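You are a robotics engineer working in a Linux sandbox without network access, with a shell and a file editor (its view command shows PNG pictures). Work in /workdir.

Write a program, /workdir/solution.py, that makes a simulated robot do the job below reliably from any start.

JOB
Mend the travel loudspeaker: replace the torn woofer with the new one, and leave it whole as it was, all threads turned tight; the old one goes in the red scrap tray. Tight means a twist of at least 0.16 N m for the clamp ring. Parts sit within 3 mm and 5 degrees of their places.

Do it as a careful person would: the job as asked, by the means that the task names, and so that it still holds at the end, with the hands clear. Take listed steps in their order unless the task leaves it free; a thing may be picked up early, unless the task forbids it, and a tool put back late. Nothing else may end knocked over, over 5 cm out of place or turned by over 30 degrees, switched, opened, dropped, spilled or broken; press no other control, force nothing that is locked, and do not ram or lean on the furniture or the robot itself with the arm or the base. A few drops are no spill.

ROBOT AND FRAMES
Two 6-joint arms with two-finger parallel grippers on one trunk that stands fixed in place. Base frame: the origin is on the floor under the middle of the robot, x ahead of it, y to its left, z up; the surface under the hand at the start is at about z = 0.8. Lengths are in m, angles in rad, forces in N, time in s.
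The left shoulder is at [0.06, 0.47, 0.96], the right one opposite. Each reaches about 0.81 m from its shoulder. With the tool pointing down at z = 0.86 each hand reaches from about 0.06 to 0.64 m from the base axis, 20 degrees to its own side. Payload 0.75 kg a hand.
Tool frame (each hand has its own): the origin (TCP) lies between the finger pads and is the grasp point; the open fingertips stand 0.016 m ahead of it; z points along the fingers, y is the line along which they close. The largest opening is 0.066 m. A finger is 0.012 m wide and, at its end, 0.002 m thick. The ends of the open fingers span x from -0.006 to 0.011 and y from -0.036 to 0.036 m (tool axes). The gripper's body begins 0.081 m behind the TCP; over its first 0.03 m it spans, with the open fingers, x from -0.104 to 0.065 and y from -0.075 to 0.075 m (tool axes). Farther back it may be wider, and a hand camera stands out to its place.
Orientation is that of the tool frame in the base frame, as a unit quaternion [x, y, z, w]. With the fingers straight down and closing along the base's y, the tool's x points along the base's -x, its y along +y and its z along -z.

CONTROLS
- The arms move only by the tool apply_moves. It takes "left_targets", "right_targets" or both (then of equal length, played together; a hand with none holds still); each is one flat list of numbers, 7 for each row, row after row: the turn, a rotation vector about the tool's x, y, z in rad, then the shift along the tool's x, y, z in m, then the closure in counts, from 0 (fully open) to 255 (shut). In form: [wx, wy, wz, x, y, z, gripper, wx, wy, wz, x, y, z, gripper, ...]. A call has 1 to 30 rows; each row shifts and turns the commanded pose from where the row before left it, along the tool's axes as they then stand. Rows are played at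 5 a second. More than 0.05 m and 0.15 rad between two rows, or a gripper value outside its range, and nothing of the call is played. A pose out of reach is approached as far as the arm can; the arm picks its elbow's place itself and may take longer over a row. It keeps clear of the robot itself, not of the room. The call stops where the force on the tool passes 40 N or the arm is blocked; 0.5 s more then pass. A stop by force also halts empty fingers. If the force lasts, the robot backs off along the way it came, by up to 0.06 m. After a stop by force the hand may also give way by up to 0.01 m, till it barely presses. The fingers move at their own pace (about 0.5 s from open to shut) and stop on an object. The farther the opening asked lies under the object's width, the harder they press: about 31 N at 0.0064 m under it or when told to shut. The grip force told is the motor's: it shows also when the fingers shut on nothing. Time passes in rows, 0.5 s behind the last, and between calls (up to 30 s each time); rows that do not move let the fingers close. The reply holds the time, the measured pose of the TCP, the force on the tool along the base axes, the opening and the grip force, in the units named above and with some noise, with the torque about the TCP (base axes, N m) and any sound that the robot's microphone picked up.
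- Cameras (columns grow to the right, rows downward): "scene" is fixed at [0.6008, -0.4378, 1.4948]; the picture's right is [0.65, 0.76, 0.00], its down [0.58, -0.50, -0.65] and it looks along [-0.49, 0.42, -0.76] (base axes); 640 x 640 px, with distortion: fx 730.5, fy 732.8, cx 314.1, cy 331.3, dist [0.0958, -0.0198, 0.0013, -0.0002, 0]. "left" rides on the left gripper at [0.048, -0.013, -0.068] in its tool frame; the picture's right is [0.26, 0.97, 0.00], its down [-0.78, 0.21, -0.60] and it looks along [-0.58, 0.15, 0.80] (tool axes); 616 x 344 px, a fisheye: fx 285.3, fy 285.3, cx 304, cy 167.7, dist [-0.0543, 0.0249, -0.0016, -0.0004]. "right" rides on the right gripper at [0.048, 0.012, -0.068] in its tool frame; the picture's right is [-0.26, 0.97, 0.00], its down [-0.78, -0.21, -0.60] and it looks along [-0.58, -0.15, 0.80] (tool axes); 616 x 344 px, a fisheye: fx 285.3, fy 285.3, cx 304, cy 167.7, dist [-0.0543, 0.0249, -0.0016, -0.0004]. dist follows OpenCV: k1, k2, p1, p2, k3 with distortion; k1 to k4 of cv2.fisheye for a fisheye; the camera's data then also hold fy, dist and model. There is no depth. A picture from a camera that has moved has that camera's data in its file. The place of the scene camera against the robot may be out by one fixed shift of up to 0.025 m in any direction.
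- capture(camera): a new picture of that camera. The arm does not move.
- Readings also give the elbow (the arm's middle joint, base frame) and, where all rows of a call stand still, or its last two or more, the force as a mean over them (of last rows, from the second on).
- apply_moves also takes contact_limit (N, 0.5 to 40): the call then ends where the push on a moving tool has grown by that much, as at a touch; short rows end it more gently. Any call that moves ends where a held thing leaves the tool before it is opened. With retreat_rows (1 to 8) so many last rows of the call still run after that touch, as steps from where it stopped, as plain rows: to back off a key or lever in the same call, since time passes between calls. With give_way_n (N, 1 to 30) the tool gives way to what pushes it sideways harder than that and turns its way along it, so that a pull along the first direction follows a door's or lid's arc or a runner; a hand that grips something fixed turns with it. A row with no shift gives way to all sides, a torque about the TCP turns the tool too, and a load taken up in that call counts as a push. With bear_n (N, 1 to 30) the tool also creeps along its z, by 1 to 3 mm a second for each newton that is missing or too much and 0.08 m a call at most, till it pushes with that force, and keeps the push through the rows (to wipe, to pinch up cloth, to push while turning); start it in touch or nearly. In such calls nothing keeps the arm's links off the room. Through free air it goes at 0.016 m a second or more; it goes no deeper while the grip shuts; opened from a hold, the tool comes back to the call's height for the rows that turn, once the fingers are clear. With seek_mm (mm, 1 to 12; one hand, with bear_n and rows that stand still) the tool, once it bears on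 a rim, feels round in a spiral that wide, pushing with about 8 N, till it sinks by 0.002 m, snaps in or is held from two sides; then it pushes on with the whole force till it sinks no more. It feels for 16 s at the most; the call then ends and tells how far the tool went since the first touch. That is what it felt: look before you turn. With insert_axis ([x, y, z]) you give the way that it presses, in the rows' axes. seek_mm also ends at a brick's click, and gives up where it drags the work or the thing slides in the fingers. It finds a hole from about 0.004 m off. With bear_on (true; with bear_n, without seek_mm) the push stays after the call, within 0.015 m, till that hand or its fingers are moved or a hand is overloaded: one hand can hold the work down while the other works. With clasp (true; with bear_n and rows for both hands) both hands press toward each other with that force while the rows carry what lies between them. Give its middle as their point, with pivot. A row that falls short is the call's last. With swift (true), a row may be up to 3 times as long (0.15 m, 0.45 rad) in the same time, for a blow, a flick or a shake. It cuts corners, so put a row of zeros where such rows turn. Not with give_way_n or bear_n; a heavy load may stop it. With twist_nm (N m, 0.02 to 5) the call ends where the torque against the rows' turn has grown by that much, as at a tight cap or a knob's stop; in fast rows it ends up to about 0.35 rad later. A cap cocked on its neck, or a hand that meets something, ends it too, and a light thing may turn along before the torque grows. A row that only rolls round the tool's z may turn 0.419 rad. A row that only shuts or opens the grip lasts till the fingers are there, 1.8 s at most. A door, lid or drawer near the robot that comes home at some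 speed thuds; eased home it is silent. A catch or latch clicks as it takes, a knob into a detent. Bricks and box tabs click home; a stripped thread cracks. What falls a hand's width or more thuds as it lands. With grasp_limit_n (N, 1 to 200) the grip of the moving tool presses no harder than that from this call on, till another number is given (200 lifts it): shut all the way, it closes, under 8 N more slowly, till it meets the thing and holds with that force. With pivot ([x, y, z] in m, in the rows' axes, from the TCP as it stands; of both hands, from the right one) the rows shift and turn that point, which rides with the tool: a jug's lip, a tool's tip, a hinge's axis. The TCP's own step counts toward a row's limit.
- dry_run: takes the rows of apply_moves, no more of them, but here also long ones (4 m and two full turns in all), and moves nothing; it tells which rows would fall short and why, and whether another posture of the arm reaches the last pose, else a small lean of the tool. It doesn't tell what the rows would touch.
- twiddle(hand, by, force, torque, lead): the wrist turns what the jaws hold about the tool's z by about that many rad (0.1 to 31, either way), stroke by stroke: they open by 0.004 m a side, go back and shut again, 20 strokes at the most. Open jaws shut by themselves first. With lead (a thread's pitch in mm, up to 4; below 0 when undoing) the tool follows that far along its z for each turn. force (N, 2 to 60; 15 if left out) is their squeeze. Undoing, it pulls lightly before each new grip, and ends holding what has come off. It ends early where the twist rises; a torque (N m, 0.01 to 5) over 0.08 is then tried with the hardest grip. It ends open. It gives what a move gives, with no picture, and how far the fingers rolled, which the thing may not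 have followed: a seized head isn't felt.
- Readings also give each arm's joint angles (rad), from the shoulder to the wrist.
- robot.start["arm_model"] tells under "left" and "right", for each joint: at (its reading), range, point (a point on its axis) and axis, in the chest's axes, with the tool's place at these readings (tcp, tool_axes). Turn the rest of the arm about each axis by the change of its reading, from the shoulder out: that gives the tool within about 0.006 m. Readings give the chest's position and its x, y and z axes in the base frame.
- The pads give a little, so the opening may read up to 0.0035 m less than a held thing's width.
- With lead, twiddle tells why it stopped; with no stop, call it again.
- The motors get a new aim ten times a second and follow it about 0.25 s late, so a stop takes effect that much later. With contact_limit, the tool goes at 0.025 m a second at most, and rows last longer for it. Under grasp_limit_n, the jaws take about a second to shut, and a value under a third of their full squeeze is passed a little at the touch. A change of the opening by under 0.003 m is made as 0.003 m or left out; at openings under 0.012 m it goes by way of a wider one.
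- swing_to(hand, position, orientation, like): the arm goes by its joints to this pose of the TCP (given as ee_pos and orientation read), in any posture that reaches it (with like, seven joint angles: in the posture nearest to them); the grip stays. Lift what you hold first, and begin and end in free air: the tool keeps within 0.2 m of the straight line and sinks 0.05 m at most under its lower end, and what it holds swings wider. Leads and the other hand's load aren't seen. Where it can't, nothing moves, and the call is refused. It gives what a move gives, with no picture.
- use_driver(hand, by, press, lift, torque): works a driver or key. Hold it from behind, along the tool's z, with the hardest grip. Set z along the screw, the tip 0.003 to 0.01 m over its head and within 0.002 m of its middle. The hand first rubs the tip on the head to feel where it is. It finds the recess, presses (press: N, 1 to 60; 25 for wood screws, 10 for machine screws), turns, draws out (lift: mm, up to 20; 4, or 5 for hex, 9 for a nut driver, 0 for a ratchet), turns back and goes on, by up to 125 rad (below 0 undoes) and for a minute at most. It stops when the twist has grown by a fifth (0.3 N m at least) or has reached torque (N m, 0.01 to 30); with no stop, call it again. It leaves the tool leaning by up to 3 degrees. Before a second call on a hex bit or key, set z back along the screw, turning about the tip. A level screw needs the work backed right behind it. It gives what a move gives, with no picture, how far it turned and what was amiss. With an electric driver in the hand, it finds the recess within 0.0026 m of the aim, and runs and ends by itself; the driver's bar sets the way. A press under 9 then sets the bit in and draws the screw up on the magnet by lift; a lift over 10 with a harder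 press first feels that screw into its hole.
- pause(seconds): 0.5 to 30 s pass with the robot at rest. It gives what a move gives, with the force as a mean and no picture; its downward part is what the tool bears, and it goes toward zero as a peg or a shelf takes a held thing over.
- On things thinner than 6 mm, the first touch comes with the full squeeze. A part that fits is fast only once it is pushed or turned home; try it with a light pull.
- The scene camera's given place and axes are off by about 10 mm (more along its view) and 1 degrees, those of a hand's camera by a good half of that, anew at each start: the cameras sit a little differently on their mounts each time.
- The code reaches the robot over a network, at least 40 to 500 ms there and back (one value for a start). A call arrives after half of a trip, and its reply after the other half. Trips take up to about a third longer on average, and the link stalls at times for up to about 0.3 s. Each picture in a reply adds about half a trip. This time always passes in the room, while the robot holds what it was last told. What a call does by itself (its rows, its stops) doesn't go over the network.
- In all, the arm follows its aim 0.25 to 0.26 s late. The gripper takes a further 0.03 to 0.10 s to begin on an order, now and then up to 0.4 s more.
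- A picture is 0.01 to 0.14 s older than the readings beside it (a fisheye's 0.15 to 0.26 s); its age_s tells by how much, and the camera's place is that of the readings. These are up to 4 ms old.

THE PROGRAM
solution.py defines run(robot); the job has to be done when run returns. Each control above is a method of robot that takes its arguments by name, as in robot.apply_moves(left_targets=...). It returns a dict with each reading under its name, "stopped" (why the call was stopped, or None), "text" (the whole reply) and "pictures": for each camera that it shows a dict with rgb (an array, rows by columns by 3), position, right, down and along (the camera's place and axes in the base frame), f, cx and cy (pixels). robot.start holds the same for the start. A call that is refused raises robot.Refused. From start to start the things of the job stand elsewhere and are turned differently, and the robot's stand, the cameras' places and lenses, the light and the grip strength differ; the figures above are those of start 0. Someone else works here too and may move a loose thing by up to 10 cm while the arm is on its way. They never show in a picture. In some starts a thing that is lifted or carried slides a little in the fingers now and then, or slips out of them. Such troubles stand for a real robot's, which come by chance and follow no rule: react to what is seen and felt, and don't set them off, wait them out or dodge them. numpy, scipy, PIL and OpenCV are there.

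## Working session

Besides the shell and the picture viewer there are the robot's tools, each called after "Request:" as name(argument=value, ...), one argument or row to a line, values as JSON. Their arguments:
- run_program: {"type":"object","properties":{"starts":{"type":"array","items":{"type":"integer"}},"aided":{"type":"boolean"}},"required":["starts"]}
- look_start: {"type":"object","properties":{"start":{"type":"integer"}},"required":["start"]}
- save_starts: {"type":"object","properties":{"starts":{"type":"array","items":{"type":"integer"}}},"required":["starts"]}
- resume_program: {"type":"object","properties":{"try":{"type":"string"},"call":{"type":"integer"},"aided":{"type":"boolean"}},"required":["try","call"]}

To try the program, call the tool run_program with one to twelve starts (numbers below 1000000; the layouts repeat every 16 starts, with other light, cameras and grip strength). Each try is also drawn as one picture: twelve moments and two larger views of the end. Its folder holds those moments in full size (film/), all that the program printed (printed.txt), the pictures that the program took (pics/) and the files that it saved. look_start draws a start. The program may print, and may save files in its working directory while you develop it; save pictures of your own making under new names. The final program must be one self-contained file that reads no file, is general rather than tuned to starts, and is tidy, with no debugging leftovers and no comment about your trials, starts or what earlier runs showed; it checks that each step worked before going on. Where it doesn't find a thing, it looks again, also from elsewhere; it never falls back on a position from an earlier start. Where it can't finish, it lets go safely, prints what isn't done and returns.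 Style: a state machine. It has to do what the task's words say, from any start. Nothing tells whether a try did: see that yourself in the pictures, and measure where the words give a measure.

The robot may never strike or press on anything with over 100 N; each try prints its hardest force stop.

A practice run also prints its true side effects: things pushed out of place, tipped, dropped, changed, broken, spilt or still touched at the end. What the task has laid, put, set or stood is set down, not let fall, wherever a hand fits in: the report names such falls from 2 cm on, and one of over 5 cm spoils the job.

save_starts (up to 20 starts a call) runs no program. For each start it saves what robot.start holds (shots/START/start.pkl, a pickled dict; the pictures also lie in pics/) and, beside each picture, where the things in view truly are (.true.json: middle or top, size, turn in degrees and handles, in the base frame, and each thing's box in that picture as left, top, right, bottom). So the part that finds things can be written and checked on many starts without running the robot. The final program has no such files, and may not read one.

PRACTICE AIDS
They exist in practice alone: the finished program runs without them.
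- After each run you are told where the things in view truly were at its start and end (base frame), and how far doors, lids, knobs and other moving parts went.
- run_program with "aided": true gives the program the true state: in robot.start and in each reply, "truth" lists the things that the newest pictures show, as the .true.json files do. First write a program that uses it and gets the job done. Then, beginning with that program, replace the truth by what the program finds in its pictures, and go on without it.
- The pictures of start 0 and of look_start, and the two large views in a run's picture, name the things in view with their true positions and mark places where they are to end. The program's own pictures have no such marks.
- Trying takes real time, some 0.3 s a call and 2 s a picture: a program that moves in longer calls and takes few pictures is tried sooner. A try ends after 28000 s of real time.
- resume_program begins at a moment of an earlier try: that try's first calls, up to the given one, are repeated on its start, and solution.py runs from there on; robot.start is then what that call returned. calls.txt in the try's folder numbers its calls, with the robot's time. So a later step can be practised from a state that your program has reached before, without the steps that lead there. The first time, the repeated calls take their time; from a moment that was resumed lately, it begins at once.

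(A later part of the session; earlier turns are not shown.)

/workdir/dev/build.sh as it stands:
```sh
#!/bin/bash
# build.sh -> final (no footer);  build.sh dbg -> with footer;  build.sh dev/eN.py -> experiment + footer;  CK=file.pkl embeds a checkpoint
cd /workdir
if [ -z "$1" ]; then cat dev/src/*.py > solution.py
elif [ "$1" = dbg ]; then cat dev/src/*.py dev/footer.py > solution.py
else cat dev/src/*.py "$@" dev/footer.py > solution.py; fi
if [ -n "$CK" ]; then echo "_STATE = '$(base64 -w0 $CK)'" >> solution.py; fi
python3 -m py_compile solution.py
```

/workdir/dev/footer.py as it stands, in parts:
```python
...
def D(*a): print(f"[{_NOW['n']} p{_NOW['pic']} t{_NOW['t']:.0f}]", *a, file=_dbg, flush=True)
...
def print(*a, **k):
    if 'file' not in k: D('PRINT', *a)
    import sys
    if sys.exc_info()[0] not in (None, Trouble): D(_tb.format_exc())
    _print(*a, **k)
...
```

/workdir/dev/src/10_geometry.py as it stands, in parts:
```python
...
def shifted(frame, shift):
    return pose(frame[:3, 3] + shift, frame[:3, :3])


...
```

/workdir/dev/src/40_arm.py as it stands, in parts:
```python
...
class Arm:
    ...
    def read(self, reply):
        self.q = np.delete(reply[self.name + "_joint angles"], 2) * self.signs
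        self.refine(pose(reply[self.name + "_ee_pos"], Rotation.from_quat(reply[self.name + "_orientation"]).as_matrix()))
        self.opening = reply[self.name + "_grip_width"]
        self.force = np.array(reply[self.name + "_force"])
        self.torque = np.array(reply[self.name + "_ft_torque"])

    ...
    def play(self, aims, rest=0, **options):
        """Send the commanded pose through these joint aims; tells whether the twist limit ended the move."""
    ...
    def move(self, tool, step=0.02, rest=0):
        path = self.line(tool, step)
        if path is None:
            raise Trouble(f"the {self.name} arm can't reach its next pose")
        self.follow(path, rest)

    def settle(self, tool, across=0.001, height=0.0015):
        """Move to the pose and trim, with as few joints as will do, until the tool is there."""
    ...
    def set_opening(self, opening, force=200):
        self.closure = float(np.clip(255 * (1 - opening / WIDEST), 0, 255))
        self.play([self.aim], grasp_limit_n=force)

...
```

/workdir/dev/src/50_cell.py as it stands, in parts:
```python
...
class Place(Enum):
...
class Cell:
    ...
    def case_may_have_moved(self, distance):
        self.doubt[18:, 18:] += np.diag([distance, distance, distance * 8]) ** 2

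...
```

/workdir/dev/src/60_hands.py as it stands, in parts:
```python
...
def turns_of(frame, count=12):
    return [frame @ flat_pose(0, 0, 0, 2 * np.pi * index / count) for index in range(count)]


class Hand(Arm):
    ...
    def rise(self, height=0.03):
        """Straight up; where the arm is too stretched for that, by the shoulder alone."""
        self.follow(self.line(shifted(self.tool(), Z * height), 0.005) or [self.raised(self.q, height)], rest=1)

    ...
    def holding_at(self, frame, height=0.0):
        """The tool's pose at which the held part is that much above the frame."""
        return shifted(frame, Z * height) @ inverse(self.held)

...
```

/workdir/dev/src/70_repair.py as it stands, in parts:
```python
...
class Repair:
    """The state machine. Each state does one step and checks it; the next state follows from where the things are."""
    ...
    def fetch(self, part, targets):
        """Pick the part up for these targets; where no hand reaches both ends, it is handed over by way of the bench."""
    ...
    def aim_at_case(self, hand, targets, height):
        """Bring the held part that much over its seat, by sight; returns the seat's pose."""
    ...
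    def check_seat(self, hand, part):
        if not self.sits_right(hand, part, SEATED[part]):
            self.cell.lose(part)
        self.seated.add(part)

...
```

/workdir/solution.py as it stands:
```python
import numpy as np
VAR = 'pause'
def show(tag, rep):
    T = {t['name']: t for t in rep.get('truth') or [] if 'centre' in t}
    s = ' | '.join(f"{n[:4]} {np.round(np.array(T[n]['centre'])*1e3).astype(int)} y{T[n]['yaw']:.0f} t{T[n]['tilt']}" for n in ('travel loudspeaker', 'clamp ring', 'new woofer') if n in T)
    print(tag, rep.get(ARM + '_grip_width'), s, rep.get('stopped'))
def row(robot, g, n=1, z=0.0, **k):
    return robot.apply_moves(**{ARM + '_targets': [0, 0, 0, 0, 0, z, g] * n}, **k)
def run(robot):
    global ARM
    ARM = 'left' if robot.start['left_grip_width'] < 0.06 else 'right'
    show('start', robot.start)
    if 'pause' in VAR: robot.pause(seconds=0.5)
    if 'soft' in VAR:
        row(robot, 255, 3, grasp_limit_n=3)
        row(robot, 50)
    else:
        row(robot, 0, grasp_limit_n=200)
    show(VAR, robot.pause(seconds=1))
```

Request:
resume_program(
  try="068_start18",
  call=234,
  aided=true,
)

```text
start 18: the program ran to its end; ended at 405 s after 3 calls; force stops 0; side effects: none; picture: runs/072_start18/film.png
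truly, at the start (base frame, m): travel loudspeaker middle [0.403, -0.09, 0.824], turned -89.0 degrees; new woofer middle [0.324, -0.035, 0.812], turned -145.0 degrees; clamp ring middle [0.403, -0.059, 0.851], turned -89.0 degrees; round grille middle [0.403, -0.059, 0.852], turned -89.0 degrees; torn woofer middle [0.403, -0.059, 0.843], turned -89.0 degrees; red scrap tray top [0.32, 0.127, 0.804], turned 135.0 degrees; scrap tray middle [0.32, 0.127, 0.812], turned 135.0 degrees; index card middle [0.59, 0.215, 0.801], turned 0.0 degrees; screw tray middle [0.6, -0.355, 0.804], turned -90.0 degrees; battery link middle [0.624, -0.389, 0.804], turned -82.0 degrees; fault note middle [0.66, 0.07, 0.802], turned -82.0 degrees; bottom cover middle [0.651, -0.05, 0.802], turned -88.0 degrees; rubber stamp middle [0.695, 0.185, 0.833], turned -90.0 degrees; right-channel speaker middle [0.702, -0.342, 0.805], turned -90.0 degrees
truly, at the end (base frame, m): travel loudspeaker middle [0.403, -0.088, 0.824], turned -90.0 degrees; new woofer middle [0.403, -0.057, 0.843], turned -146.0 degrees; clamp ring middle [0.403, -0.057, 0.856], turned 44.0 degrees; round grille middle [0.368, 0.027, 0.81], turned -119.0 degrees; torn woofer middle [0.322, 0.126, 0.816], turned 30.0 degrees; red scrap tray top [0.322, 0.125, 0.804], turned 135.0 degrees; scrap tray middle [0.322, 0.125, 0.812], turned 135.0 degrees; bottom cover middle [0.651, -0.05, 0.802], turned -88.0 degrees; fault note middle [0.66, 0.07, 0.802], turned -82.0 degrees; index card middle [0.59, 0.215, 0.801], turned 0.0 degrees; screw tray middle [0.6, -0.355, 0.804], turned -90.0 degrees; rubber stamp middle [0.695, 0.185, 0.833], turned -90.0 degrees; battery link middle [0.624, -0.389, 0.804], turned -82.0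 degrees; right-channel speaker middle [0.702, -0.342, 0.805], turned -90.0 degrees; glue drying box power key middle [0.845, 0.023, 0.836], slid to -0.0 (shut 0.0, open 0.002)
truly, parts that move: laptop lid turns from 0 (shut) to 125 (open) degrees: -0 at the start, -0 to -0 on the way, -0 at the end; glue drying box power key slides from 0 (shut) to 2 (open) mm: -0 at the start, -0 to -0 on the way, -0 at the end
start 0.0489 trav [404 -88 824] y-90 t0 | clam [403 -57 866] y43 t0 | new  [404 -57 843] y-146 t0 None
pause 0.066 trav [403 -88 824] y-90 t0 | clam [403 -57 856] y44 t0 | new  [403 -57 843] y-146 t0 None
```

Request:
resume_program(
  try="062_start14",
  call=265,
  aided=true,
)

```text
start 14: the program ran to its end; ended at 536 s after 3 calls; force stops 0; side effects: none; picture: runs/073_start14/film.png
truly, at the start (base frame, m): travel loudspeaker middle [0.432, 0.021, 0.824], turned -139.0 degrees; new woofer middle [0.494, -0.107, 0.812], turned -63.0 degrees; clamp ring middle [0.456, 0.042, 0.851], turned -139.0 degrees; round grille middle [0.456, 0.042, 0.852], turned -139.0 degrees; torn woofer middle [0.456, 0.042, 0.843], turned -139.0 degrees; red scrap tray top [0.39, 0.24, 0.804], turned -87.0 degrees; scrap tray middle [0.39, 0.24, 0.812], turned -87.0 degrees; index card middle [0.64, 0.265, 0.801], turned 0.0 degrees; fault note middle [0.71, 0.12, 0.802], turned -82.0 degrees; rubber stamp middle [0.745, 0.235, 0.833], turned -90.0 degrees; bottom cover middle [0.701, 0.0, 0.802], turned -88.0 degrees
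truly, at the end (base frame, m): travel loudspeaker middle [0.418, 0.037, 0.824], turned -134.0 degrees; new woofer middle [0.44, 0.059, 0.843], turned -58.0 degrees; clamp ring middle [0.44, 0.059, 0.856], turned -119.0 degrees; round grille middle [0.379, 0.124, 0.81], turned -149.0 degrees; torn woofer middle [0.388, 0.24, 0.816], turned -14.0 degrees; red scrap tray top [0.391, 0.239, 0.804], turned -87.0 degrees; scrap tray middle [0.391, 0.239, 0.812], turned -87.0 degrees; bottom cover middle [0.701, 0.0, 0.802], turned -88.0 degrees; index card middle [0.64, 0.265, 0.801], turned 0.0 degrees; board screw middle [0.664, -0.259, 0.805], turned -90.0 degrees; board screw middle [0.68, -0.263, 0.805], turned -10.0 degrees; board screw middle [0.664, -0.278, 0.805], turned -50.0 degrees; board screw middle [0.68, -0.282, 0.805], turned 30.0 degrees; screw tray middle [0.65, -0.305, 0.804], turned -90.0 degrees; battery link middle [0.674, -0.339, 0.804], turned -82.0 degrees; laptop middle [0.713, -0.6, 0.813], turned -90.0 degrees
start 0.0493 trav [419  36 824] y-134 t0 | clam [438  58 866] y-120 t0 | new  [441  59 843] y-71 t0 None
pause 0.0661 trav [418  37 824] y-134 t0 | clam [440  59 856] y-119 t0 | new  [440  59 843] y-58 t0 None
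```

Request:
resume_program(
  try="062_start0",
  call=248,
  aided=true,
)

```text
start 0: the program ran to its end; ended at 439 s after 3 calls; force stops 0; side effects: none; picture: runs/074_start0/film.png
truly, at the start (base frame, m): travel loudspeaker middle [0.365, -0.234, 0.824], turned -85.0 degrees; new woofer middle [0.265, -0.139, 0.812], turned -158.0 degrees; clamp ring middle [0.362, -0.203, 0.851], turned -85.0 degrees; round grille middle [0.362, -0.203, 0.852], turned -85.0 degrees; torn woofer middle [0.362, -0.203, 0.843], turned -85.0 degrees; red scrap tray top [0.319, 0.005, 0.804], turned -20.0 degrees; scrap tray middle [0.319, 0.005, 0.812], turned -20.0 degrees; index card middle [0.54, 0.115, 0.801], turned 0.0 degrees; screw tray middle [0.55, -0.455, 0.804], turned -90.0 degrees; fault note middle [0.61, -0.03, 0.802], turned -82.0 degrees; rubber stamp middle [0.645, 0.085, 0.833], turned -90.0 degrees; bottom cover middle [0.601, -0.15, 0.802], turned -88.0 degrees
truly, at the end (base frame, m): travel loudspeaker middle [0.357, -0.212, 0.824], turned -85.0 degrees; new woofer middle [0.355, -0.181, 0.843], turned -104.0 degrees; clamp ring middle [0.354, -0.181, 0.856], turned -45.0 degrees; round grille middle [0.406, -0.083, 0.81], turned -150.0 degrees; torn woofer middle [0.319, 0.005, 0.816], turned -61.0 degrees; red scrap tray top [0.32, 0.006, 0.804], turned -20.0 degrees; scrap tray middle [0.32, 0.006, 0.812], turned -20.0 degrees; bottom cover middle [0.601, -0.15, 0.802], turned -88.0 degrees; fault note middle [0.61, -0.03, 0.802], turned -82.0 degrees; screw tray middle [0.55, -0.455, 0.804], turned -90.0 degrees; index card middle [0.54, 0.115, 0.801], turned 0.0 degrees; rubber stamp middle [0.645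, 0.085, 0.833], turned -90.0 degrees
start 0.0497 trav [ 357 -212  824] y-85 t0 | clam [ 353 -181  865] y-45 t1 | new  [ 355 -181  843] y-104 t0 None
pause 0.0659 trav [ 357 -212  824] y-85 t0 | clam [ 354 -181  856] y-45 t0 | new  [ 355 -181  843] y-104 t0 None
```

```bash
cd /workdir; cut -c1-200 dev/e19.py | head -40; for r in 021 022; do ls -d runs/${r}_*; cat runs/${r}_*/dbg.txt | grep -v -e learn -e settle | cut -c1-170 | head -32; done; grep -l grasp_limit dev/e*.py; grep -n "force=" dev/e1*.py dev/e2*.py | cut -c1-160
```

```text
def line(P):
    T = _NOW['truth']; L = T['travel loudspeaker']; r = T['clamp ring']; w = T['new woofer']
    return f"rel{rel()} ring {r['centre'][0]*1e3:.0f} {r['centre'][1]*1e3:.0f} {r['centre'][2]*1e3:.0f} t{r['tilt']} case {L['centre'][0]*1e3:.0f} {L['centre'][1]*1e3:.0f} {L['yaw']:.0f} w {w['centre'
def run(robot):
    c = LOAD(robot); P = c.left; held, axes, S = c.held[:3, 3], c.axes, c.S
    axis = apply(S, Z * 0.0635) + np.array([0.0012, -0.0006, 0])
    for mode, off, h in CYCLES:
        axes = hand_axes(yaw_of(P.tool() @ pose(axes=about_y(np.pi))), 0); off = axes @ [*off, 0] * 1e-3
        P.settle(at(axis + Z * 0.012, axes, held), 0.001, 0.002); R, v = ring_seen(c, P, pose(axis + Z * 0.012)); held = (inverse(P.tool()) @ R)[:3, 3]
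        P.settle(at(axis + Z * h + off, axes, held), 0.0005, 0.0008); R, v = ring_seen(c, P, pose(axis + Z * h)); out = [f'{mode} {(R[:3, 3] - axis) @ axes * 1e3} ' + line(P)]
        if mode == 'drop': P.set_opening(WIDEST)
        else:
            P.play([P.aim], rest=3, grasp_limit_n=mode); P.look(); out.append('weak ' + line(P))
            P.move(at(axis - Z * 0.001 + off, axes, held), step=0.002, rest=1); P.look(); out.append('down ' + line(P))
            P.set_opening(WIDEST, grasp_limit_n=200)
        R = refind(c, P); out.append('open ' + line(P))
        if R is None: D(*out); break
        R = regrip(c, P, R, np.random.uniform(-2, 1), 8); axis = R[:3, 3]; out.append('press ' + line(P))
        r = roll(P, axis, 1.0, step=0.1, twist_nm=0.1); P.look(); out.append(f"cw {P.torque[2]} {r['stopped'] and 'STOP'} " + line(P))
        if r['stopped']: P.relax()
        r = roll(P, axis, -1.3, step=0.1, twist_nm=0.1)
        if r['stopped']: P.relax()
        R, v = ring_seen(c, P, level(R)); axis = R[:3, 3]; T = P.tool(); held = (inverse(T) @ R)[:3, 3]; out.append(f"ccw {P.torque[2]} {r['stopped'] and 'STOP'} " + line(P))
        P.move(shifted(T, Z * 0.012), step=0.002, rest=1); P.move(shifted(T, Z * 0.04), rest=1); R, v = ring_seen(c, P, pose(apply(P.tool(), held))); held = (inverse(P.tool()) @ R)[:3, 3]; out.append(
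        S = c.sight_case(P, v, screens=[(R, 0.027, -0.017, 0.001)])
        if S is not None: axis[:2] = apply(S, Z * 0.045)[:2]
        last = None; short = []
        for o in out:
            i = o.index(' case'); short.append(o if o[i:] != last else o[:o.index(' rel')]); last = o[i:]
        D(' | '.join(short))
CYCLES = [('drop', (0, 0), 0.0065), ('drop', (-1.2, 0.5), 0.0065), ('drop', (0, 1.2), 0.0065), ('drop', (1.2, 0), 0.0065), (2, (0, 0), 0.0065), (2, (-1.2, 0.5), 0.0065), (2, (0, 1.2), 0.0065), (2, (1.
runs/021_start12
[307 p2 t410] A drop rel 99 [-0.7 -0.3  1.5] loudspeaker [349 -13 825] y-78 t1 | grille [452  42 810] y-83 t0 | ring [343  18 857] y21 t1 | torn [340 144 816] y-77 t0 | n
[310 p4 t412] B loudspeaker [347 -15 824] y-75 t0 | grille [452  42 810] y-83 t0 | ring [339  15 856] y21 t0 | torn [340 144 816] y-77 t0 | new [339  14 843] y-137 t0
[322 p7 t423] rel 101 z 863.1 hand 867.7 Tz -0.04 case 347 -16 -74.0 woofer -62 t0 w 49.1
[324 p8 t425] rel 78 z 863.3 hand 867.7 Tz 0.08 case 347 -16 -74.0 woofer -63 t0 w 49.1
[326 p9 t427] rel 55 z 863.2 hand 867.6 Tz 0.08 case 347 -16 -74.0 woofer -63 t0 w 49.1
[328 p10 t429] rel 32 z 862.8 hand 867.4 Tz 0.06 case 347 -16 -74.0 woofer -63 t0 w 49.1
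[330 p11 t431] rel 10 z 862.4 hand 867.1 Tz 0.04 case 347 -16 -74.0 woofer -63 t0 w 49.1
[332 p12 t434] rel -13 z 862.1 hand 867.1 Tz 0.06 case 347 -16 -74.0 woofer -63 t0 w 49.1
[334 p13 t436] rel -36 z 862.1 hand 866.8 Tz 0.03 case 347 -16 -74.0 woofer -63 t0 w 49.1
[336 p14 t438] rel -58 z 861.7 hand 866.8 Tz 0.02 case 347 -16 -75.0 woofer -62 t0 w 49.1
[338 p15 t440] rel -81 z 861.8 hand 867.0 Tz 0.05 case 347 -16 -75.0 woofer -62 t0 w 49.1
[340 p16 t442] rel -104 z 861.7 hand 866.5 Tz 0.04 case 347 -16 -75.0 woofer -62 t0 w 49.1
[342 p17 t444] rel -127 z 862.2 hand 866.5 Tz 0.06 case 347 -16 -75.0 woofer -62 t0 w 49.1
[344 p18 t446] rel -150 z 861.9 hand 866.3 Tz 0.01 case 347 -16 -75.0 woofer -62 t0 w 49.1
[346 p19 t448] rel -173 z 861.8 hand 866.3 Tz 0.06 case 347 -16 -75.0 woofer -62 t0 w 49.1
[348 p20 t450] rel 164 z 861.4 hand 866.2 Tz 0.06 case 347 -16 -75.0 woofer -62 t0 w 49.1
[350 p21 t452] rel 141 z 861.1 hand 866.1 Tz 0.05 case 347 -16 -75.0 woofer -62 t0 w 49.1
[360 p24 t464] rel 141 z 861.7 hand 865.6 Tz -0.01 case 348 -17 -74.0 woofer -63 t0 w 50.1
[362 p25 t467] rel 118 z 861.9 hand 865.4 Tz 0.05 case 348 -17 -74.0 woofer -63 t0 w 50.1
[364 p26 t469] rel 95 z 861.7 hand 865.1 Tz 0.03 case 348 -17 -74.0 woofer -63 t0 w 50.1
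[366 p27 t471] rel 73 z 861.5 hand 865.2 Tz 0.05 case 348 -17 -74.0 woofer -63 t0 w 50.1
[368 p28 t473] rel 50 z 861.0 hand 865.0 Tz 0.05 case 348 -17 -74.0 woofer -63 t0 w 50.1
[370 p29 t475] rel 28 z 860.7 hand 864.9 Tz 0.05 case 348 -17 -75.0 woofer -62 t0 w 50.1
[372 p30 t477] rel 5 z 860.6 hand 864.8 Tz 0.03 case 348 -17 -75.0 woofer -62 t0 w 50.1
[374 p31 t479] rel -18 z 860.6 hand 864.8 Tz 0.06 case 348 -17 -75.0 woofer -62 t0 w 50.1
[376 p32 t481] rel -41 z 860.6 hand 864.7 Tz 0.04 case 348 -17 -75.0 woofer -62 t0 w 50.1
[378 p33 t483] rel -64 z 860.6 hand 864.5 Tz 0.02 case 348 -17 -75.0 woofer -62 t0 w 50.1
[380 p34 t485] rel -86 z 861.2 hand 864.5 Tz 0.07 case 348 -17 -75.0 woofer -62 t0 w 50.1
[382 p35 t487] rel -109 z 860.9 hand 864.2 Tz 0.04 case 348 -16 -75.0 woofer -62 t0 w 50.1
[384 p36 t489] rel -132 z 860.4 hand 864.0 Tz 0.1 case 348 -16 -75.0 woofer -62 t0 w 50.1
[386 p37 t491] rel -155 z 860.4 hand 863.8 Tz 0.04 case 348 -16 -75.0 woofer -62 t0 w 50.1
[388 p38 t494] rel -178 z 860.0 hand 863.7 Tz 0.06 case 348 -17 -75.0 woofer -62 t0 w 50.1
runs/022_start12
[320 p6 t423]   >> apply_moves ['stopped in row 1 (left hand): the held thing left the tool; the commanded pose is now the measured one']
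[329 p10 t435] drop [-1.  0. -7.] rel176 ring 344 18 863 t1 case 352 -11 -76 w 843 232 | open | press rel-158 ring 357 106 825 t35 case 350 13 -102 w 843 -66 | cw 0.0 Non
[345 p13 t450] drop [-0.   0.  -6.5] rel-158 ring 357 106 825 t35 case 350 13 -102 w 843 -75 open rel-158 ring 357 106 825 t35 case 350 13 -102 w 843 -75
dev/e19.py
dev/e21.py
dev/e26.py
dev/e41.py
```

```bash
cd /workdir; cat > dev/e44.py <<'E'


PATIENCE = 200
_RNG = np.random.default_rng(5); _COUNT = [0]
KINDS = 'ASLW'; CYCLES = 12
def state():
    T = _NOW['truth']; g = lambda n: np.r_[np.array(T[n]['centre']) * 1e3, T[n]['yaw'], T[n]['tilt']] if n in T else np.full(5, np.nan)
    return np.array([g('travel loudspeaker'), g('clamp ring'), g('new woofer')])
def wrap(a): return (a + 180) % 360 - 180
def delta(a, b):
    d = b - a; spin = wrap(d[2, 3] - d[0, 3]); moved = np.linalg.norm(d[0, :2])
    return f"case {moved:.0f} {wrap(d[0, 3]):.0f} spin {spin:.0f} t{b[2, 4]:.0f} ring z{b[1, 2]:.0f} t{b[1, 4]:.0f}" + (' KICK' if abs(spin) > 3 or moved > 3 or b[2, 4] > 1 or not moved < 1e9 else '')
def seat_ring(self):
    global _RNG
    n = _COUNT[0]; _COUNT[0] += 1
    if n == 0: _RNG = np.random.default_rng(_NOW['n']); _COUNT.append(''.join(''.join(_RNG.permutation(list(KINDS))) for _ in range(20)))
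    kind = _COUNT[1][n]
    targets = turns_of(self.cell.seat(RING))
    hand = self.fetch(RING, targets)
    seat = self.aim_at_case(hand, targets, THREAD_LENGTH + 0.02)
    a = _RNG.uniform(0, 6.3); aim = shifted(seat, np.array([np.cos(a), np.sin(a), 0]) * OFFSET)
    s0 = state()
    hand.settle(hand.holding_at(aim, THREAD_LENGTH + 0.009), 0.0006, 0.0015)
    if kind != 'A': hand.play([hand.aim], rest=2, grasp_limit_n=2)
    if kind in 'LW': hand.settle(hand.holding_at(aim, THREAD_LENGTH + 0.0055), 0.0006, 0.001)
    s1 = state(); w = hand.opening
    if kind == 'W': hand.move(hand.holding_at(aim, THREAD_LENGTH - 0.001), 0.0015, rest=1)
    s2 = state()
    if kind != 'A': hand.set_opening(hand.opening + 0.004, 2)
    hand.set_opening(WIDEST)
    hand.part, self.cell.where[RING] = None, Place.CASE
    hand.rise(0.008)
    D('CYCLE', n, kind, f'w{w * 1e3:.1f} off', (s1[1] - s1[2])[:2], f'h{s1[1, 2] - 855.6:.0f} low {s2[1, 2]:.0f} t{s2[1, 4]:.0f} |', 'pre KICK |' if 'KICK' in delta(s0, s1) else '', delta(s1, state()))
    self.cell.case_may_have_moved(0.003)
    self.check_seat(hand, RING)
    if n + 1 < CYCLES:
        self.seated.discard(RING); self.threaded = 0.0
Repair.seat_ring = seat_ring
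OFFSET = 0.0008
E
dev/build.sh dev/e44.py
```

```text
(no output)
```

Request:
run_program(
  starts=[1,2,3,5,6,12],
  aided=true,
)

```text
start 1: the program crashed; ended at 10 s after 6 calls; force stops 0; side effects: none; picture: runs/075_start1/film.png
truly, at the start (base frame, m): travel loudspeaker middle [0.316, -0.037, 0.824], turned -57.0 degrees; new woofer middle [0.266, -0.24, 0.812], turned 141.0 degrees; clamp ring middle [0.299, -0.011, 0.851], turned -57.0 degrees; round grille middle [0.299, -0.011, 0.852], turned -57.0 degrees; torn woofer middle [0.299, -0.011, 0.843], turned -57.0 degrees; red scrap tray top [0.29, 0.14, 0.804], turned -87.0 degrees; scrap tray middle [0.29, 0.14, 0.812], turned -87.0 degrees; screw tray middle [0.55, -0.405, 0.804], turned -90.0 degrees; bottom cover middle [0.601, -0.1, 0.802], turned -88.0 degrees; index card middle [0.54, 0.165, 0.801], turned 0.0 degrees; right-channel speaker middle [0.652, -0.392, 0.805], turned -90.0 degrees; fault note middle [0.61, 0.02, 0.802], turned -82.0 degrees
truly, at the end (base frame, m): travel loudspeaker middle [0.316, -0.037, 0.824], turned -57.0 degrees; new woofer middle [0.266, -0.24, 0.812], turned 141.0 degrees; clamp ring middle [0.299, -0.011, 0.851], turned -57.0 degrees; round grille middle [0.299, -0.011, 0.852], turned -57.0 degrees; torn woofer middle [0.299, -0.011, 0.843], turned -57.0 degrees; red scrap tray top [0.29, 0.14, 0.804], turned -87.0 degrees; scrap tray middle [0.29, 0.14, 0.812], turned -87.0 degrees; fault note middle [0.61, 0.02, 0.802], turned -82.0 degrees; bottom cover middle [0.601, -0.1, 0.802], turned -88.0 degrees; index card middle [0.54, 0.165, 0.801], turned 0.0 degrees; screw tray middle [0.55, -0.405, 0.804], turned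 -90.0 degrees; battery link middle [0.574, -0.439, 0.804], turned -82.0 degrees; board screw middle [0.564, -0.359, 0.805], turned -90.0 degrees; rubber stamp middle [0.645, 0.135, 0.833], turned -90.0 degrees; right-channel speaker middle [0.652, -0.392, 0.805], turned -90.0 degrees; laptop middle [0.613, -0.7, 0.813], turned -90.0 degrees
truly, parts that move: laptop lid turns from 0 (shut) to 125 (open) degrees: -0 at the start, -0 to -0 on the way, -0 at the end
                    ~^^^^^^^^^^^^^^^^^^
  File "solution.py", line 2478, in D
    def D(*a): print(f"[{_NOW['n']} p{_NOW['pic']} t{_NOW['t']:.0f}]", *a, file=_dbg, flush=True)
               ~~~~~^^^^^^^^^^^^^^^^^^^^^^^^^^^^^^^^^^^^^^^^^^^^^^^^^^^^^^^^^^^^^^^^^^^^^^^^^^^^^
  File "solution.py", line 2538, in print
    if sys.exc_info()[0] not in (None, Trouble): D(_tb.format_exc())
                                                   ~~~~~~~~~~~~~~^^
    return "".join(format_exception(sys.exception(), limit=limit, chain=chain))
                   ~~~~~~~~~~~~~~~~^^^^^^^^^^^^^^^^^^^^^^^^^^^^^^^^^^^^^^^^^^^
    te = TracebackException(type(value), value, tb, limit=limit, compact=True)
    context = TracebackException(
        type(e.__context__),
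    ...<6 lines>...
        max_group_depth=max_group_depth,
        _seen=_seen)
    self.stack = StackSummary._extract_from_extended_frame_gen(
                 ~~~~~~~~~~~~~~~~~~~~~~~~~~~~~~~~~~~~~~~~~~~~~^
        _walk_tb_with_full_positions(exc_traceback),
        ^^^^^^^^^^^^^^^^^^^^^^^^^^^^^^^^^^^^^^^^^^^^
        limit=limit, lookup_lines=lookup_lines,
        ^^^^^^^^^^^^^^^^^^^^^^^^^^^^^^^^^^^^^^^
        capture_locals=capture_locals)
        ^^^^^^^^^^^^^^^^^^^^^^^^^^^^^^
    f.line
    self._set_lines()
    ~~~~~~~~~~~~~~~^^
    line = linecache.getline(self.filename, lineno).rstrip()
           ~~~~~~~~~~~~~~~~~^^^^^^^^^^^^^^^^^^^^^^^
    lines = getlines(filename, module_globals)
RecursionError: maximum recursion depth exceeded

start 2: the program crashed; ended at 11 s after 6 calls; force stops 0; side effects: none; picture: runs/075_start2/film.png
truly, at the start (base frame, m): travel loudspeaker middle [0.403, -0.09, 0.824], turned -89.0 degrees; new woofer middle [0.324, -0.034, 0.812], turned -145.0 degrees; clamp ring middle [0.403, -0.059, 0.851], turned -89.0 degrees; round grille middle [0.403, -0.059, 0.852], turned -89.0 degrees; torn woofer middle [0.403, -0.059, 0.843], turned -89.0 degrees; red scrap tray top [0.32, 0.127, 0.804], turned 135.0 degrees; scrap tray middle [0.32, 0.127, 0.812], turned 135.0 degrees; index card middle [0.59, 0.215, 0.801], turned 0.0 degrees; screw tray middle [0.6, -0.355, 0.804], turned -90.0 degrees; fault note middle [0.66, 0.07, 0.802], turned -82.0 degrees; battery link middle [0.624, -0.389, 0.804], turned -82.0 degrees; rubber stamp middle [0.695, 0.185, 0.833], turned -90.0 degrees; bottom cover middle [0.651, -0.05, 0.802], turned -88.0 degrees
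truly, at the end (base frame, m): travel loudspeaker middle [0.403, -0.09, 0.824], turned -89.0 degrees; new woofer middle [0.324, -0.034, 0.812], turned -145.0 degrees; clamp ring middle [0.403, -0.059, 0.851], turned -89.0 degrees; round grille middle [0.403, -0.059, 0.852], turned -89.0 degrees; torn woofer middle [0.403, -0.059, 0.843], turned -89.0 degrees; red scrap tray top [0.32, 0.127, 0.804], turned 135.0 degrees; scrap tray middle [0.32, 0.127, 0.812], turned 135.0 degrees; bottom cover middle [0.651, -0.05, 0.802], turned -88.0 degrees; index card middle [0.59, 0.215, 0.801], turned 0.0 degrees; screw tray middle [0.6, -0.355, 0.804], turned -90.0 degrees; board screw middle [0.614, -0.309, 0.805], turned -90.0 degrees; battery link middle [0.624, -0.389, 0.804], turned -82.0 degrees; board screw middle [0.63, -0.313, 0.805], turned -10.0 degrees; board screw middle [0.614, -0.328, 0.805], turned -50.0 degrees; board screw middle [0.63, -0.332, 0.805], turned 30.0 degrees; laptop middle [0.663, -0.65, 0.813], turned -90.0 degrees
truly, parts that move: laptop lid turns from 0 (shut) to 125 (open) degrees: -0 at the start, -0 to -0 on the way, -0 at the end
                    ~^^^^^^^^^^^^^^^^^^
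  File "solution.py", line 2478, in D
    def D(*a): print(f"[{_NOW['n']} p{_NOW['pic']} t{_NOW['t']:.0f}]", *a, file=_dbg, flush=True)
               ~~~~~^^^^^^^^^^^^^^^^^^^^^^^^^^^^^^^^^^^^^^^^^^^^^^^^^^^^^^^^^^^^^^^^^^^^^^^^^^^^^
  File "solution.py", line 2538, in print
    if sys.exc_info()[0] not in (None, Trouble): D(_tb.format_exc())
                                                   ~~~~~~~~~~~~~~^^
    return "".join(format_exception(sys.exception(), limit=limit, chain=chain))
                   ~~~~~~~~~~~~~~~~^^^^^^^^^^^^^^^^^^^^^^^^^^^^^^^^^^^^^^^^^^^
    te = TracebackException(type(value), value, tb, limit=limit, compact=True)
    context = TracebackException(
        type(e.__context__),
    ...<6 lines>...
        max_group_depth=max_group_depth,
        _seen=_seen)
    self.stack = StackSummary._extract_from_extended_frame_gen(
                 ~~~~~~~~~~~~~~~~~~~~~~~~~~~~~~~~~~~~~~~~~~~~~^
        _walk_tb_with_full_positions(exc_traceback),
        ^^^^^^^^^^^^^^^^^^^^^^^^^^^^^^^^^^^^^^^^^^^^
        limit=limit, lookup_lines=lookup_lines,
        ^^^^^^^^^^^^^^^^^^^^^^^^^^^^^^^^^^^^^^^
        capture_locals=capture_locals)
        ^^^^^^^^^^^^^^^^^^^^^^^^^^^^^^
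    f.line
    self._set_lines()
    ~~~~~~~~~~~~~~~^^
    line = linecache.getline(self.filename, lineno).rstrip()
           ~~~~~~~~~~~~~~~~~^^^^^^^^^^^^^^^^^^^^^^^
    lines = getlines(filename, module_globals)
RecursionError: maximum recursion depth exceeded

start 3: the program crashed; ended at 12 s after 6 calls; force stops 0; side effects: none; picture: runs/075_start3/film.png
truly, at the start (base frame, m): travel loudspeaker middle [0.392, 0.09, 0.824], turned -43.0 degrees; new woofer middle [0.422, -0.028, 0.812], turned -83.0 degrees; clamp ring middle [0.369, 0.111, 0.851], turned -43.0 degrees; round grille middle [0.369, 0.111, 0.852], turned -43.0 degrees; torn woofer middle [0.369, 0.111, 0.843], turned -43.0 degrees; red scrap tray top [0.34, 0.24, 0.804], turned -87.0 degrees; scrap tray middle [0.34, 0.24, 0.812], turned -87.0 degrees; index card middle [0.59, 0.265, 0.801], turned 0.0 degrees; bottom cover middle [0.651, 0.0, 0.802], turned -88.0 degrees; rubber stamp middle [0.695, 0.235, 0.833], turned -90.0 degrees; fault note middle [0.66, 0.12, 0.802], turned -82.0 degrees; ink pad middle [0.75, 0.295, 0.805], turned -90.0 degrees; screw tray middle [0.6, -0.305, 0.804], turned -90.0 degrees
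truly, at the end (base frame, m): travel loudspeaker middle [0.392, 0.09, 0.824], turned -43.0 degrees; new woofer middle [0.422, -0.028, 0.812], turned -83.0 degrees; clamp ring middle [0.369, 0.111, 0.851], turned -43.0 degrees; round grille middle [0.369, 0.111, 0.852], turned -43.0 degrees; torn woofer middle [0.369, 0.111, 0.843], turned -43.0 degrees; red scrap tray top [0.34, 0.24, 0.804], turned -87.0 degrees; scrap tray middle [0.34, 0.24, 0.812], turned -87.0 degrees; index card middle [0.59, 0.265, 0.801], turned 0.0 degrees; fault note middle [0.66, 0.12, 0.802], turned -82.0 degrees; bottom cover middle [0.651, 0.0, 0.802], turned -88.0 degrees; screw tray middle [0.6, -0.305, 0.804], turned -90.0 degrees; rubber stamp middle [0.695, 0.235, 0.833], turned -90.0 degrees; battery link middle [0.624, -0.339, 0.804], turned -82.0 degrees; laptop middle [0.663, -0.6, 0.813], turned -90.0 degrees; laptop lid middle [0.661, -0.6, 0.802], turned to -0.0 degrees (shut 0.0, open 125.0); port board middle [0.732, -0.442, 0.817], turned -90.0 degrees
truly, parts that move: laptop lid turns from 0 (shut) to 125 (open) degrees: -0 at the start, -0 to -0 on the way, -0 at the end
                    ~^^^^^^^^^^^^^^^^^^
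  File "solution.py", line 2478, in D
    def D(*a): print(f"[{_NOW['n']} p{_NOW['pic']} t{_NOW['t']:.0f}]", *a, file=_dbg, flush=True)
               ~~~~~^^^^^^^^^^^^^^^^^^^^^^^^^^^^^^^^^^^^^^^^^^^^^^^^^^^^^^^^^^^^^^^^^^^^^^^^^^^^^
  File "solution.py", line 2538, in print
    if sys.exc_info()[0] not in (None, Trouble): D(_tb.format_exc())
                                                   ~~~~~~~~~~~~~~^^
    return "".join(format_exception(sys.exception(), limit=limit, chain=chain))
                   ~~~~~~~~~~~~~~~~^^^^^^^^^^^^^^^^^^^^^^^^^^^^^^^^^^^^^^^^^^^
    te = TracebackException(type(value), value, tb, limit=limit, compact=True)
    context = TracebackException(
        type(e.__context__),
    ...<6 lines>...
        max_group_depth=max_group_depth,
        _seen=_seen)
    self.stack = StackSummary._extract_from_extended_frame_gen(
                 ~~~~~~~~~~~~~~~~~~~~~~~~~~~~~~~~~~~~~~~~~~~~~^
        _walk_tb_with_full_positions(exc_traceback),
        ^^^^^^^^^^^^^^^^^^^^^^^^^^^^^^^^^^^^^^^^^^^^
        limit=limit, lookup_lines=lookup_lines,
        ^^^^^^^^^^^^^^^^^^^^^^^^^^^^^^^^^^^^^^^
        capture_locals=capture_locals)
        ^^^^^^^^^^^^^^^^^^^^^^^^^^^^^^
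    f.line
    self._set_lines()
    ~~~~~~~~~~~~~~~^^
    line = linecache.getline(self.filename, lineno).rstrip()
           ~~~~~~~~~~~~~~~~~^^^^^^^^^^^^^^^^^^^^^^^
    lines = getlines(filename, module_globals)
RecursionError: maximum recursion depth exceeded

start 5: the program crashed; ended at 12 s after 6 calls; force stops 0; side effects: none; picture: runs/075_start5/film.png
truly, at the start (base frame, m): travel loudspeaker middle [0.327, -0.013, 0.824], turned -65.0 degrees; new woofer middle [0.236, -0.193, 0.812], turned -7.0 degrees; clamp ring middle [0.314, 0.015, 0.851], turned -65.0 degrees; round grille middle [0.314, 0.015, 0.852], turned -65.0 degrees; torn woofer middle [0.314, 0.015, 0.843], turned -65.0 degrees; red scrap tray top [0.29, 0.19, 0.804], turned -87.0 degrees; scrap tray middle [0.29, 0.19, 0.812], turned -87.0 degrees; index card middle [0.54, 0.215, 0.801], turned 0.0 degrees; rubber stamp middle [0.645, 0.185, 0.833], turned -90.0 degrees; fault note middle [0.61, 0.07, 0.802], turned -82.0 degrees; ink pad middle [0.7, 0.245, 0.805], turned -90.0 degrees; bottom cover middle [0.601, -0.05, 0.802], turned -88.0 degrees
truly, at the end (base frame, m): travel loudspeaker middle [0.327, -0.013, 0.824], turned -65.0 degrees; new woofer middle [0.236, -0.193, 0.812], turned -7.0 degrees; clamp ring middle [0.314, 0.015, 0.851], turned -65.0 degrees; round grille middle [0.314, 0.015, 0.852], turned -65.0 degrees; torn woofer middle [0.314, 0.015, 0.843], turned -65.0 degrees; red scrap tray top [0.29, 0.19, 0.804], turned -87.0 degrees; scrap tray middle [0.29, 0.19, 0.812], turned -87.0 degrees; screw tray middle [0.55, -0.355, 0.804], turned -90.0 degrees; battery link middle [0.574, -0.389, 0.804], turned -82.0 degrees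; bottom cover middle [0.601, -0.05, 0.802], turned -88.0 degrees; laptop middle [0.613, -0.65, 0.813], turned -90.0 degrees; index card middle [0.54, 0.215, 0.801], turned 0.0 degrees; laptop lid middle [0.611, -0.65, 0.802], turned to -0.0 degrees (shut 0.0, open 125.0); right-channel speaker middle [0.652, -0.342, 0.805], turned -90.0 degrees; port board middle [0.682, -0.492, 0.817], turned -90.0 degrees; left-channel speaker middle [0.634, -0.703, 0.825], turned -59.0 degrees
truly, parts that move: laptop lid turns from 0 (shut) to 125 (open) degrees: -0 at the start, -0 to -0 on the way, -0 at the end
                    ~^^^^^^^^^^^^^^^^^^
  File "solution.py", line 2478, in D
    def D(*a): print(f"[{_NOW['n']} p{_NOW['pic']} t{_NOW['t']:.0f}]", *a, file=_dbg, flush=True)
               ~~~~~^^^^^^^^^^^^^^^^^^^^^^^^^^^^^^^^^^^^^^^^^^^^^^^^^^^^^^^^^^^^^^^^^^^^^^^^^^^^^
  File "solution.py", line 2538, in print
    if sys.exc_info()[0] not in (None, Trouble): D(_tb.format_exc())
                                                   ~~~~~~~~~~~~~~^^
    return "".join(format_exception(sys.exception(), limit=limit, chain=chain))
                   ~~~~~~~~~~~~~~~~^^^^^^^^^^^^^^^^^^^^^^^^^^^^^^^^^^^^^^^^^^^
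    te = TracebackException(type(value), value, tb, limit=limit, compact=True)
    context = TracebackException(
        type(e.__context__),
    ...<6 lines>...
        max_group_depth=max_group_depth,
        _seen=_seen)
    self.stack = StackSummary._extract_from_extended_frame_gen(
                 ~~~~~~~~~~~~~~~~~~~~~~~~~~~~~~~~~~~~~~~~~~~~~^
        _walk_tb_with_full_positions(exc_traceback),
        ^^^^^^^^^^^^^^^^^^^^^^^^^^^^^^^^^^^^^^^^^^^^
        limit=limit, lookup_lines=lookup_lines,
        ^^^^^^^^^^^^^^^^^^^^^^^^^^^^^^^^^^^^^^^
        capture_locals=capture_locals)
        ^^^^^^^^^^^^^^^^^^^^^^^^^^^^^^
    f.line
    self._set_lines()
    ~~~~~~~~~~~~~~~^^
    line = linecache.getline(self.filename, lineno).rstrip()
           ~~~~~~~~~~~~~~~~~^^^^^^^^^^^^^^^^^^^^^^^
    lines = getlines(filename, module_globals)
RecursionError: maximum recursion depth exceeded

start 6: the program crashed; ended at 12 s after 6 calls; force stops 0; side effects: none; picture: runs/075_start6/film.png
truly, at the start (base frame, m): travel loudspeaker middle [0.36, -0.162, 0.824], turned -75.0 degrees; new woofer middle [0.262, -0.066, 0.812], turned 167.0 degrees; clamp ring middle [0.352, -0.132, 0.851], turned -75.0 degrees; round grille middle [0.352, -0.132, 0.852], turned -75.0 degrees; torn woofer middle [0.352, -0.132, 0.843], turned -75.0 degrees; red scrap tray top [0.326, 0.034, 0.804], turned 96.0 degrees; scrap tray middle [0.326, 0.034, 0.812], turned 96.0 degrees; screw tray middle [0.55, -0.355, 0.804], turned -90.0 degrees; battery link middle [0.574, -0.389, 0.804], turned -82.0 degrees; index card middle [0.54, 0.215, 0.801], turned 0.0 degrees; fault note middle [0.61, 0.07, 0.802], turned -82.0 degrees; bottom cover middle [0.601, -0.05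, 0.802], turned -88.0 degrees; right-channel speaker middle [0.652, -0.342, 0.805], turned -90.0 degrees; rubber stamp middle [0.645, 0.185, 0.833], turned -90.0 degrees; port board middle [0.682, -0.492, 0.817], turned -90.0 degrees; five point driver middle [0.775, -0.331, 0.872], turned -90.0 degrees
truly, at the end (base frame, m): travel loudspeaker middle [0.36, -0.162, 0.824], turned -75.0 degrees; new woofer middle [0.262, -0.066, 0.812], turned 167.0 degrees; clamp ring middle [0.352, -0.132, 0.851], turned -75.0 degrees; round grille middle [0.352, -0.132, 0.852], turned -75.0 degrees; torn woofer middle [0.352, -0.132, 0.843], turned -75.0 degrees; red scrap tray top [0.326, 0.034, 0.804], turned 96.0 degrees; scrap tray middle [0.326, 0.034, 0.812], turned 96.0 degrees; bottom cover middle [0.601, -0.05, 0.802], turned -88.0 degrees; fault note middle [0.61, 0.07, 0.802], turned -82.0 degrees; screw tray middle [0.55, -0.355, 0.804], turned -90.0 degrees; battery link middle [0.574, -0.389, 0.804], turned -82.0 degrees; laptop middle [0.613, -0.65, 0.813], turned -90.0 degrees; right-channel speaker middle [0.652, -0.342, 0.805], turned -90.0 degrees; index card middle [0.54, 0.215, 0.801], turned 0.0 degrees; laptop lid middle [0.611, -0.65, 0.802], turned to -0.0 degrees (shut 0.0, open 125.0); port board middle [0.682, -0.492, 0.817], turned -90.0 degrees
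truly, parts that move: laptop lid turns from 0 (shut) to 125 (open) degrees: -0 at the start, -0 to -0 on the way, -0 at the end
                    ~^^^^^^^^^^^^^^^^^^
  File "solution.py", line 2478, in D
    def D(*a): print(f"[{_NOW['n']} p{_NOW['pic']} t{_NOW['t']:.0f}]", *a, file=_dbg, flush=True)
               ~~~~~^^^^^^^^^^^^^^^^^^^^^^^^^^^^^^^^^^^^^^^^^^^^^^^^^^^^^^^^^^^^^^^^^^^^^^^^^^^^^
  File "solution.py", line 2538, in print
    if sys.exc_info()[0] not in (None, Trouble): D(_tb.format_exc())
                                                   ~~~~~~~~~~~~~~^^
    return "".join(format_exception(sys.exception(), limit=limit, chain=chain))
                   ~~~~~~~~~~~~~~~~^^^^^^^^^^^^^^^^^^^^^^^^^^^^^^^^^^^^^^^^^^^
    te = TracebackException(type(value), value, tb, limit=limit, compact=True)
    context = TracebackException(
        type(e.__context__),
    ...<6 lines>...
        max_group_depth=max_group_depth,
        _seen=_seen)
    self.stack = StackSummary._extract_from_extended_frame_gen(
                 ~~~~~~~~~~~~~~~~~~~~~~~~~~~~~~~~~~~~~~~~~~~~~^
        _walk_tb_with_full_positions(exc_traceback),
        ^^^^^^^^^^^^^^^^^^^^^^^^^^^^^^^^^^^^^^^^^^^^
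        limit=limit, lookup_lines=lookup_lines,
        ^^^^^^^^^^^^^^^^^^^^^^^^^^^^^^^^^^^^^^^
        capture_locals=capture_locals)
        ^^^^^^^^^^^^^^^^^^^^^^^^^^^^^^
    f.line
    self._set_lines()
    ~~~~~~~~~~~~~~~^^
    line = linecache.getline(self.filename, lineno).rstrip()
           ~~~~~~~~~~~~~~~~~^^^^^^^^^^^^^^^^^^^^^^^
    lines = getlines(filename, module_globals)
RecursionError: maximum recursion depth exceeded

start 12: the program crashed; ended at 10 s after 6 calls; force stops 0; side effects: none; picture: runs/075_start12/film.png
truly, at the start (base frame, m): travel loudspeaker middle [0.349, -0.016, 0.824], turned -83.0 degrees; new woofer middle [0.248, 0.019, 0.812], turned 157.0 degrees; clamp ring middle [0.345, 0.015, 0.851], turned -83.0 degrees; round grille middle [0.345, 0.015, 0.852], turned -83.0 degrees; torn woofer middle [0.345, 0.015, 0.843], turned -83.0 degrees; red scrap tray top [0.34, 0.14, 0.804], turned -87.0 degrees; scrap tray middle [0.34, 0.14, 0.812], turned -87.0 degrees; index card middle [0.59, 0.165, 0.801], turned 0.0 degrees; rubber stamp middle [0.695, 0.135, 0.833], turned -90.0 degrees; fault note middle [0.66, 0.02, 0.802], turned -82.0 degrees; bottom cover middle [0.651, -0.1, 0.802], turned -88.0 degrees; ink pad middle [0.75, 0.195, 0.805], turned -90.0 degrees
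truly, at the end (base frame, m): travel loudspeaker middle [0.349, -0.016, 0.824], turned -83.0 degrees; new woofer middle [0.248, 0.019, 0.812], turned 157.0 degrees; clamp ring middle [0.345, 0.015, 0.851], turned -83.0 degrees; round grille middle [0.345, 0.015, 0.852], turned -83.0 degrees; torn woofer middle [0.345, 0.015, 0.843], turned -83.0 degrees; red scrap tray top [0.34, 0.14, 0.804], turned -87.0 degrees; scrap tray middle [0.34, 0.14, 0.812], turned -87.0 degrees; index card middle [0.59, 0.165, 0.801], turned 0.0 degrees; bottom cover middle [0.651, -0.1, 0.802], turned -88.0 degrees; screw tray middle [0.6, -0.405, 0.804], turned -90.0 degrees; battery link middle [0.624, -0.439, 0.804], turned -82.0 degrees; board screw middle [0.614, -0.378, 0.805], turned -50.0 degrees; board screw middle [0.614, -0.359, 0.805], turned -90.0 degrees; board screw middle [0.63, -0.363, 0.805], turned -10.0 degrees; rubber stamp middle [0.695, 0.135, 0.833], turned -90.0 degrees; right-channel speaker middle [0.702, -0.392, 0.805], turned -90.0 degrees
                    ~^^^^^^^^^^^^^^^^^^
  File "solution.py", line 2478, in D
    def D(*a): print(f"[{_NOW['n']} p{_NOW['pic']} t{_NOW['t']:.0f}]", *a, file=_dbg, flush=True)
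               ~~~~~^^^^^^^^^^^^^^^^^^^^^^^^^^^^^^^^^^^^^^^^^^^^^^^^^^^^^^^^^^^^^^^^^^^^^^^^^^^^^
  File "solution.py", line 2538, in print
    if sys.exc_info()[0] not in (None, Trouble): D(_tb.format_exc())
                                                   ~~~~~~~~~~~~~~^^
    return "".join(format_exception(sys.exception(), limit=limit, chain=chain))
                   ~~~~~~~~~~~~~~~~^^^^^^^^^^^^^^^^^^^^^^^^^^^^^^^^^^^^^^^^^^^
    te = TracebackException(type(value), value, tb, limit=limit, compact=True)
    context = TracebackException(
        type(e.__context__),
    ...<6 lines>...
        max_group_depth=max_group_depth,
        _seen=_seen)
    self.stack = StackSummary._extract_from_extended_frame_gen(
                 ~~~~~~~~~~~~~~~~~~~~~~~~~~~~~~~~~~~~~~~~~~~~~^
        _walk_tb_with_full_positions(exc_traceback),
        ^^^^^^^^^^^^^^^^^^^^^^^^^^^^^^^^^^^^^^^^^^^^
        limit=limit, lookup_lines=lookup_lines,
        ^^^^^^^^^^^^^^^^^^^^^^^^^^^^^^^^^^^^^^^
        capture_locals=capture_locals)
        ^^^^^^^^^^^^^^^^^^^^^^^^^^^^^^
    f.line
    self._set_lines()
    ~~~~~~~~~~~~~~~^^
    line = linecache.getline(self.filename, lineno).rstrip()
           ~~~~~~~~~~~~~~~~~^^^^^^^^^^^^^^^^^^^^^^^
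    lines = getlines(filename, module_globals)
RecursionError: maximum recursion depth exceeded
```

```bash
cd /workdir; grep -n "^def wrap\|^def delta\|^def state\|^OFFSET\|^KINDS\|^CYCLES" dev/src/*.py; head -20 runs/075_start1/dbg.txt | cut -c1-200
python3 - <<'E'
import re
s=open('dev/footer.py').read()
s=s.replace("    if sys.exc_info()[0] not in (None, Trouble): D(_tb.format_exc())","    if 'file' not in k and sys.exc_info()[0] not in (None, Trouble): D(_tb.format_exc())")
open('dev/footer.py','w').write(s)
s=open('dev/e44.py').read()
s=s.replace('wrap(','wrap180(')
open('dev/e44.py','w').write(s)
E
cat >> dev/build.sh <<'E'
python3 - <<'P'
import ast,collections
c=collections.Counter(n.name for n in ast.parse(open('/workdir/solution.py').read()).body if isinstance(n,(ast.FunctionDef,ast.ClassDef)))
d=[k for k,v in c.items() if v>1 and k not in('run','identify')]
if d: print('DUPLICATE NAMES',d)
P
E
dev/build.sh dev/e44.py
```

```text
dev/src/10_geometry.py:75:def wrap(angle, period=2 * np.pi):
[2 p0 t2] ===== SEARCH loudspeaker [316 -37 824] y-57 t0 | grille [299 -11 852] y-57 t0 | ring [299 -11 851] y-57 t0 | torn [299 -11 843] y-57 t0 | new [ 266 -240  812] y141 t0
[3 p1 t2] ===== CALIBRATE loudspeaker [316 -37 824] y-57 t0 | grille [299 -11 852] y-57 t0 | ring [299 -11 851] y-57 t0 | torn [299 -11 843] y-57 t0 | new [ 266 -240  812] y141 t0
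```

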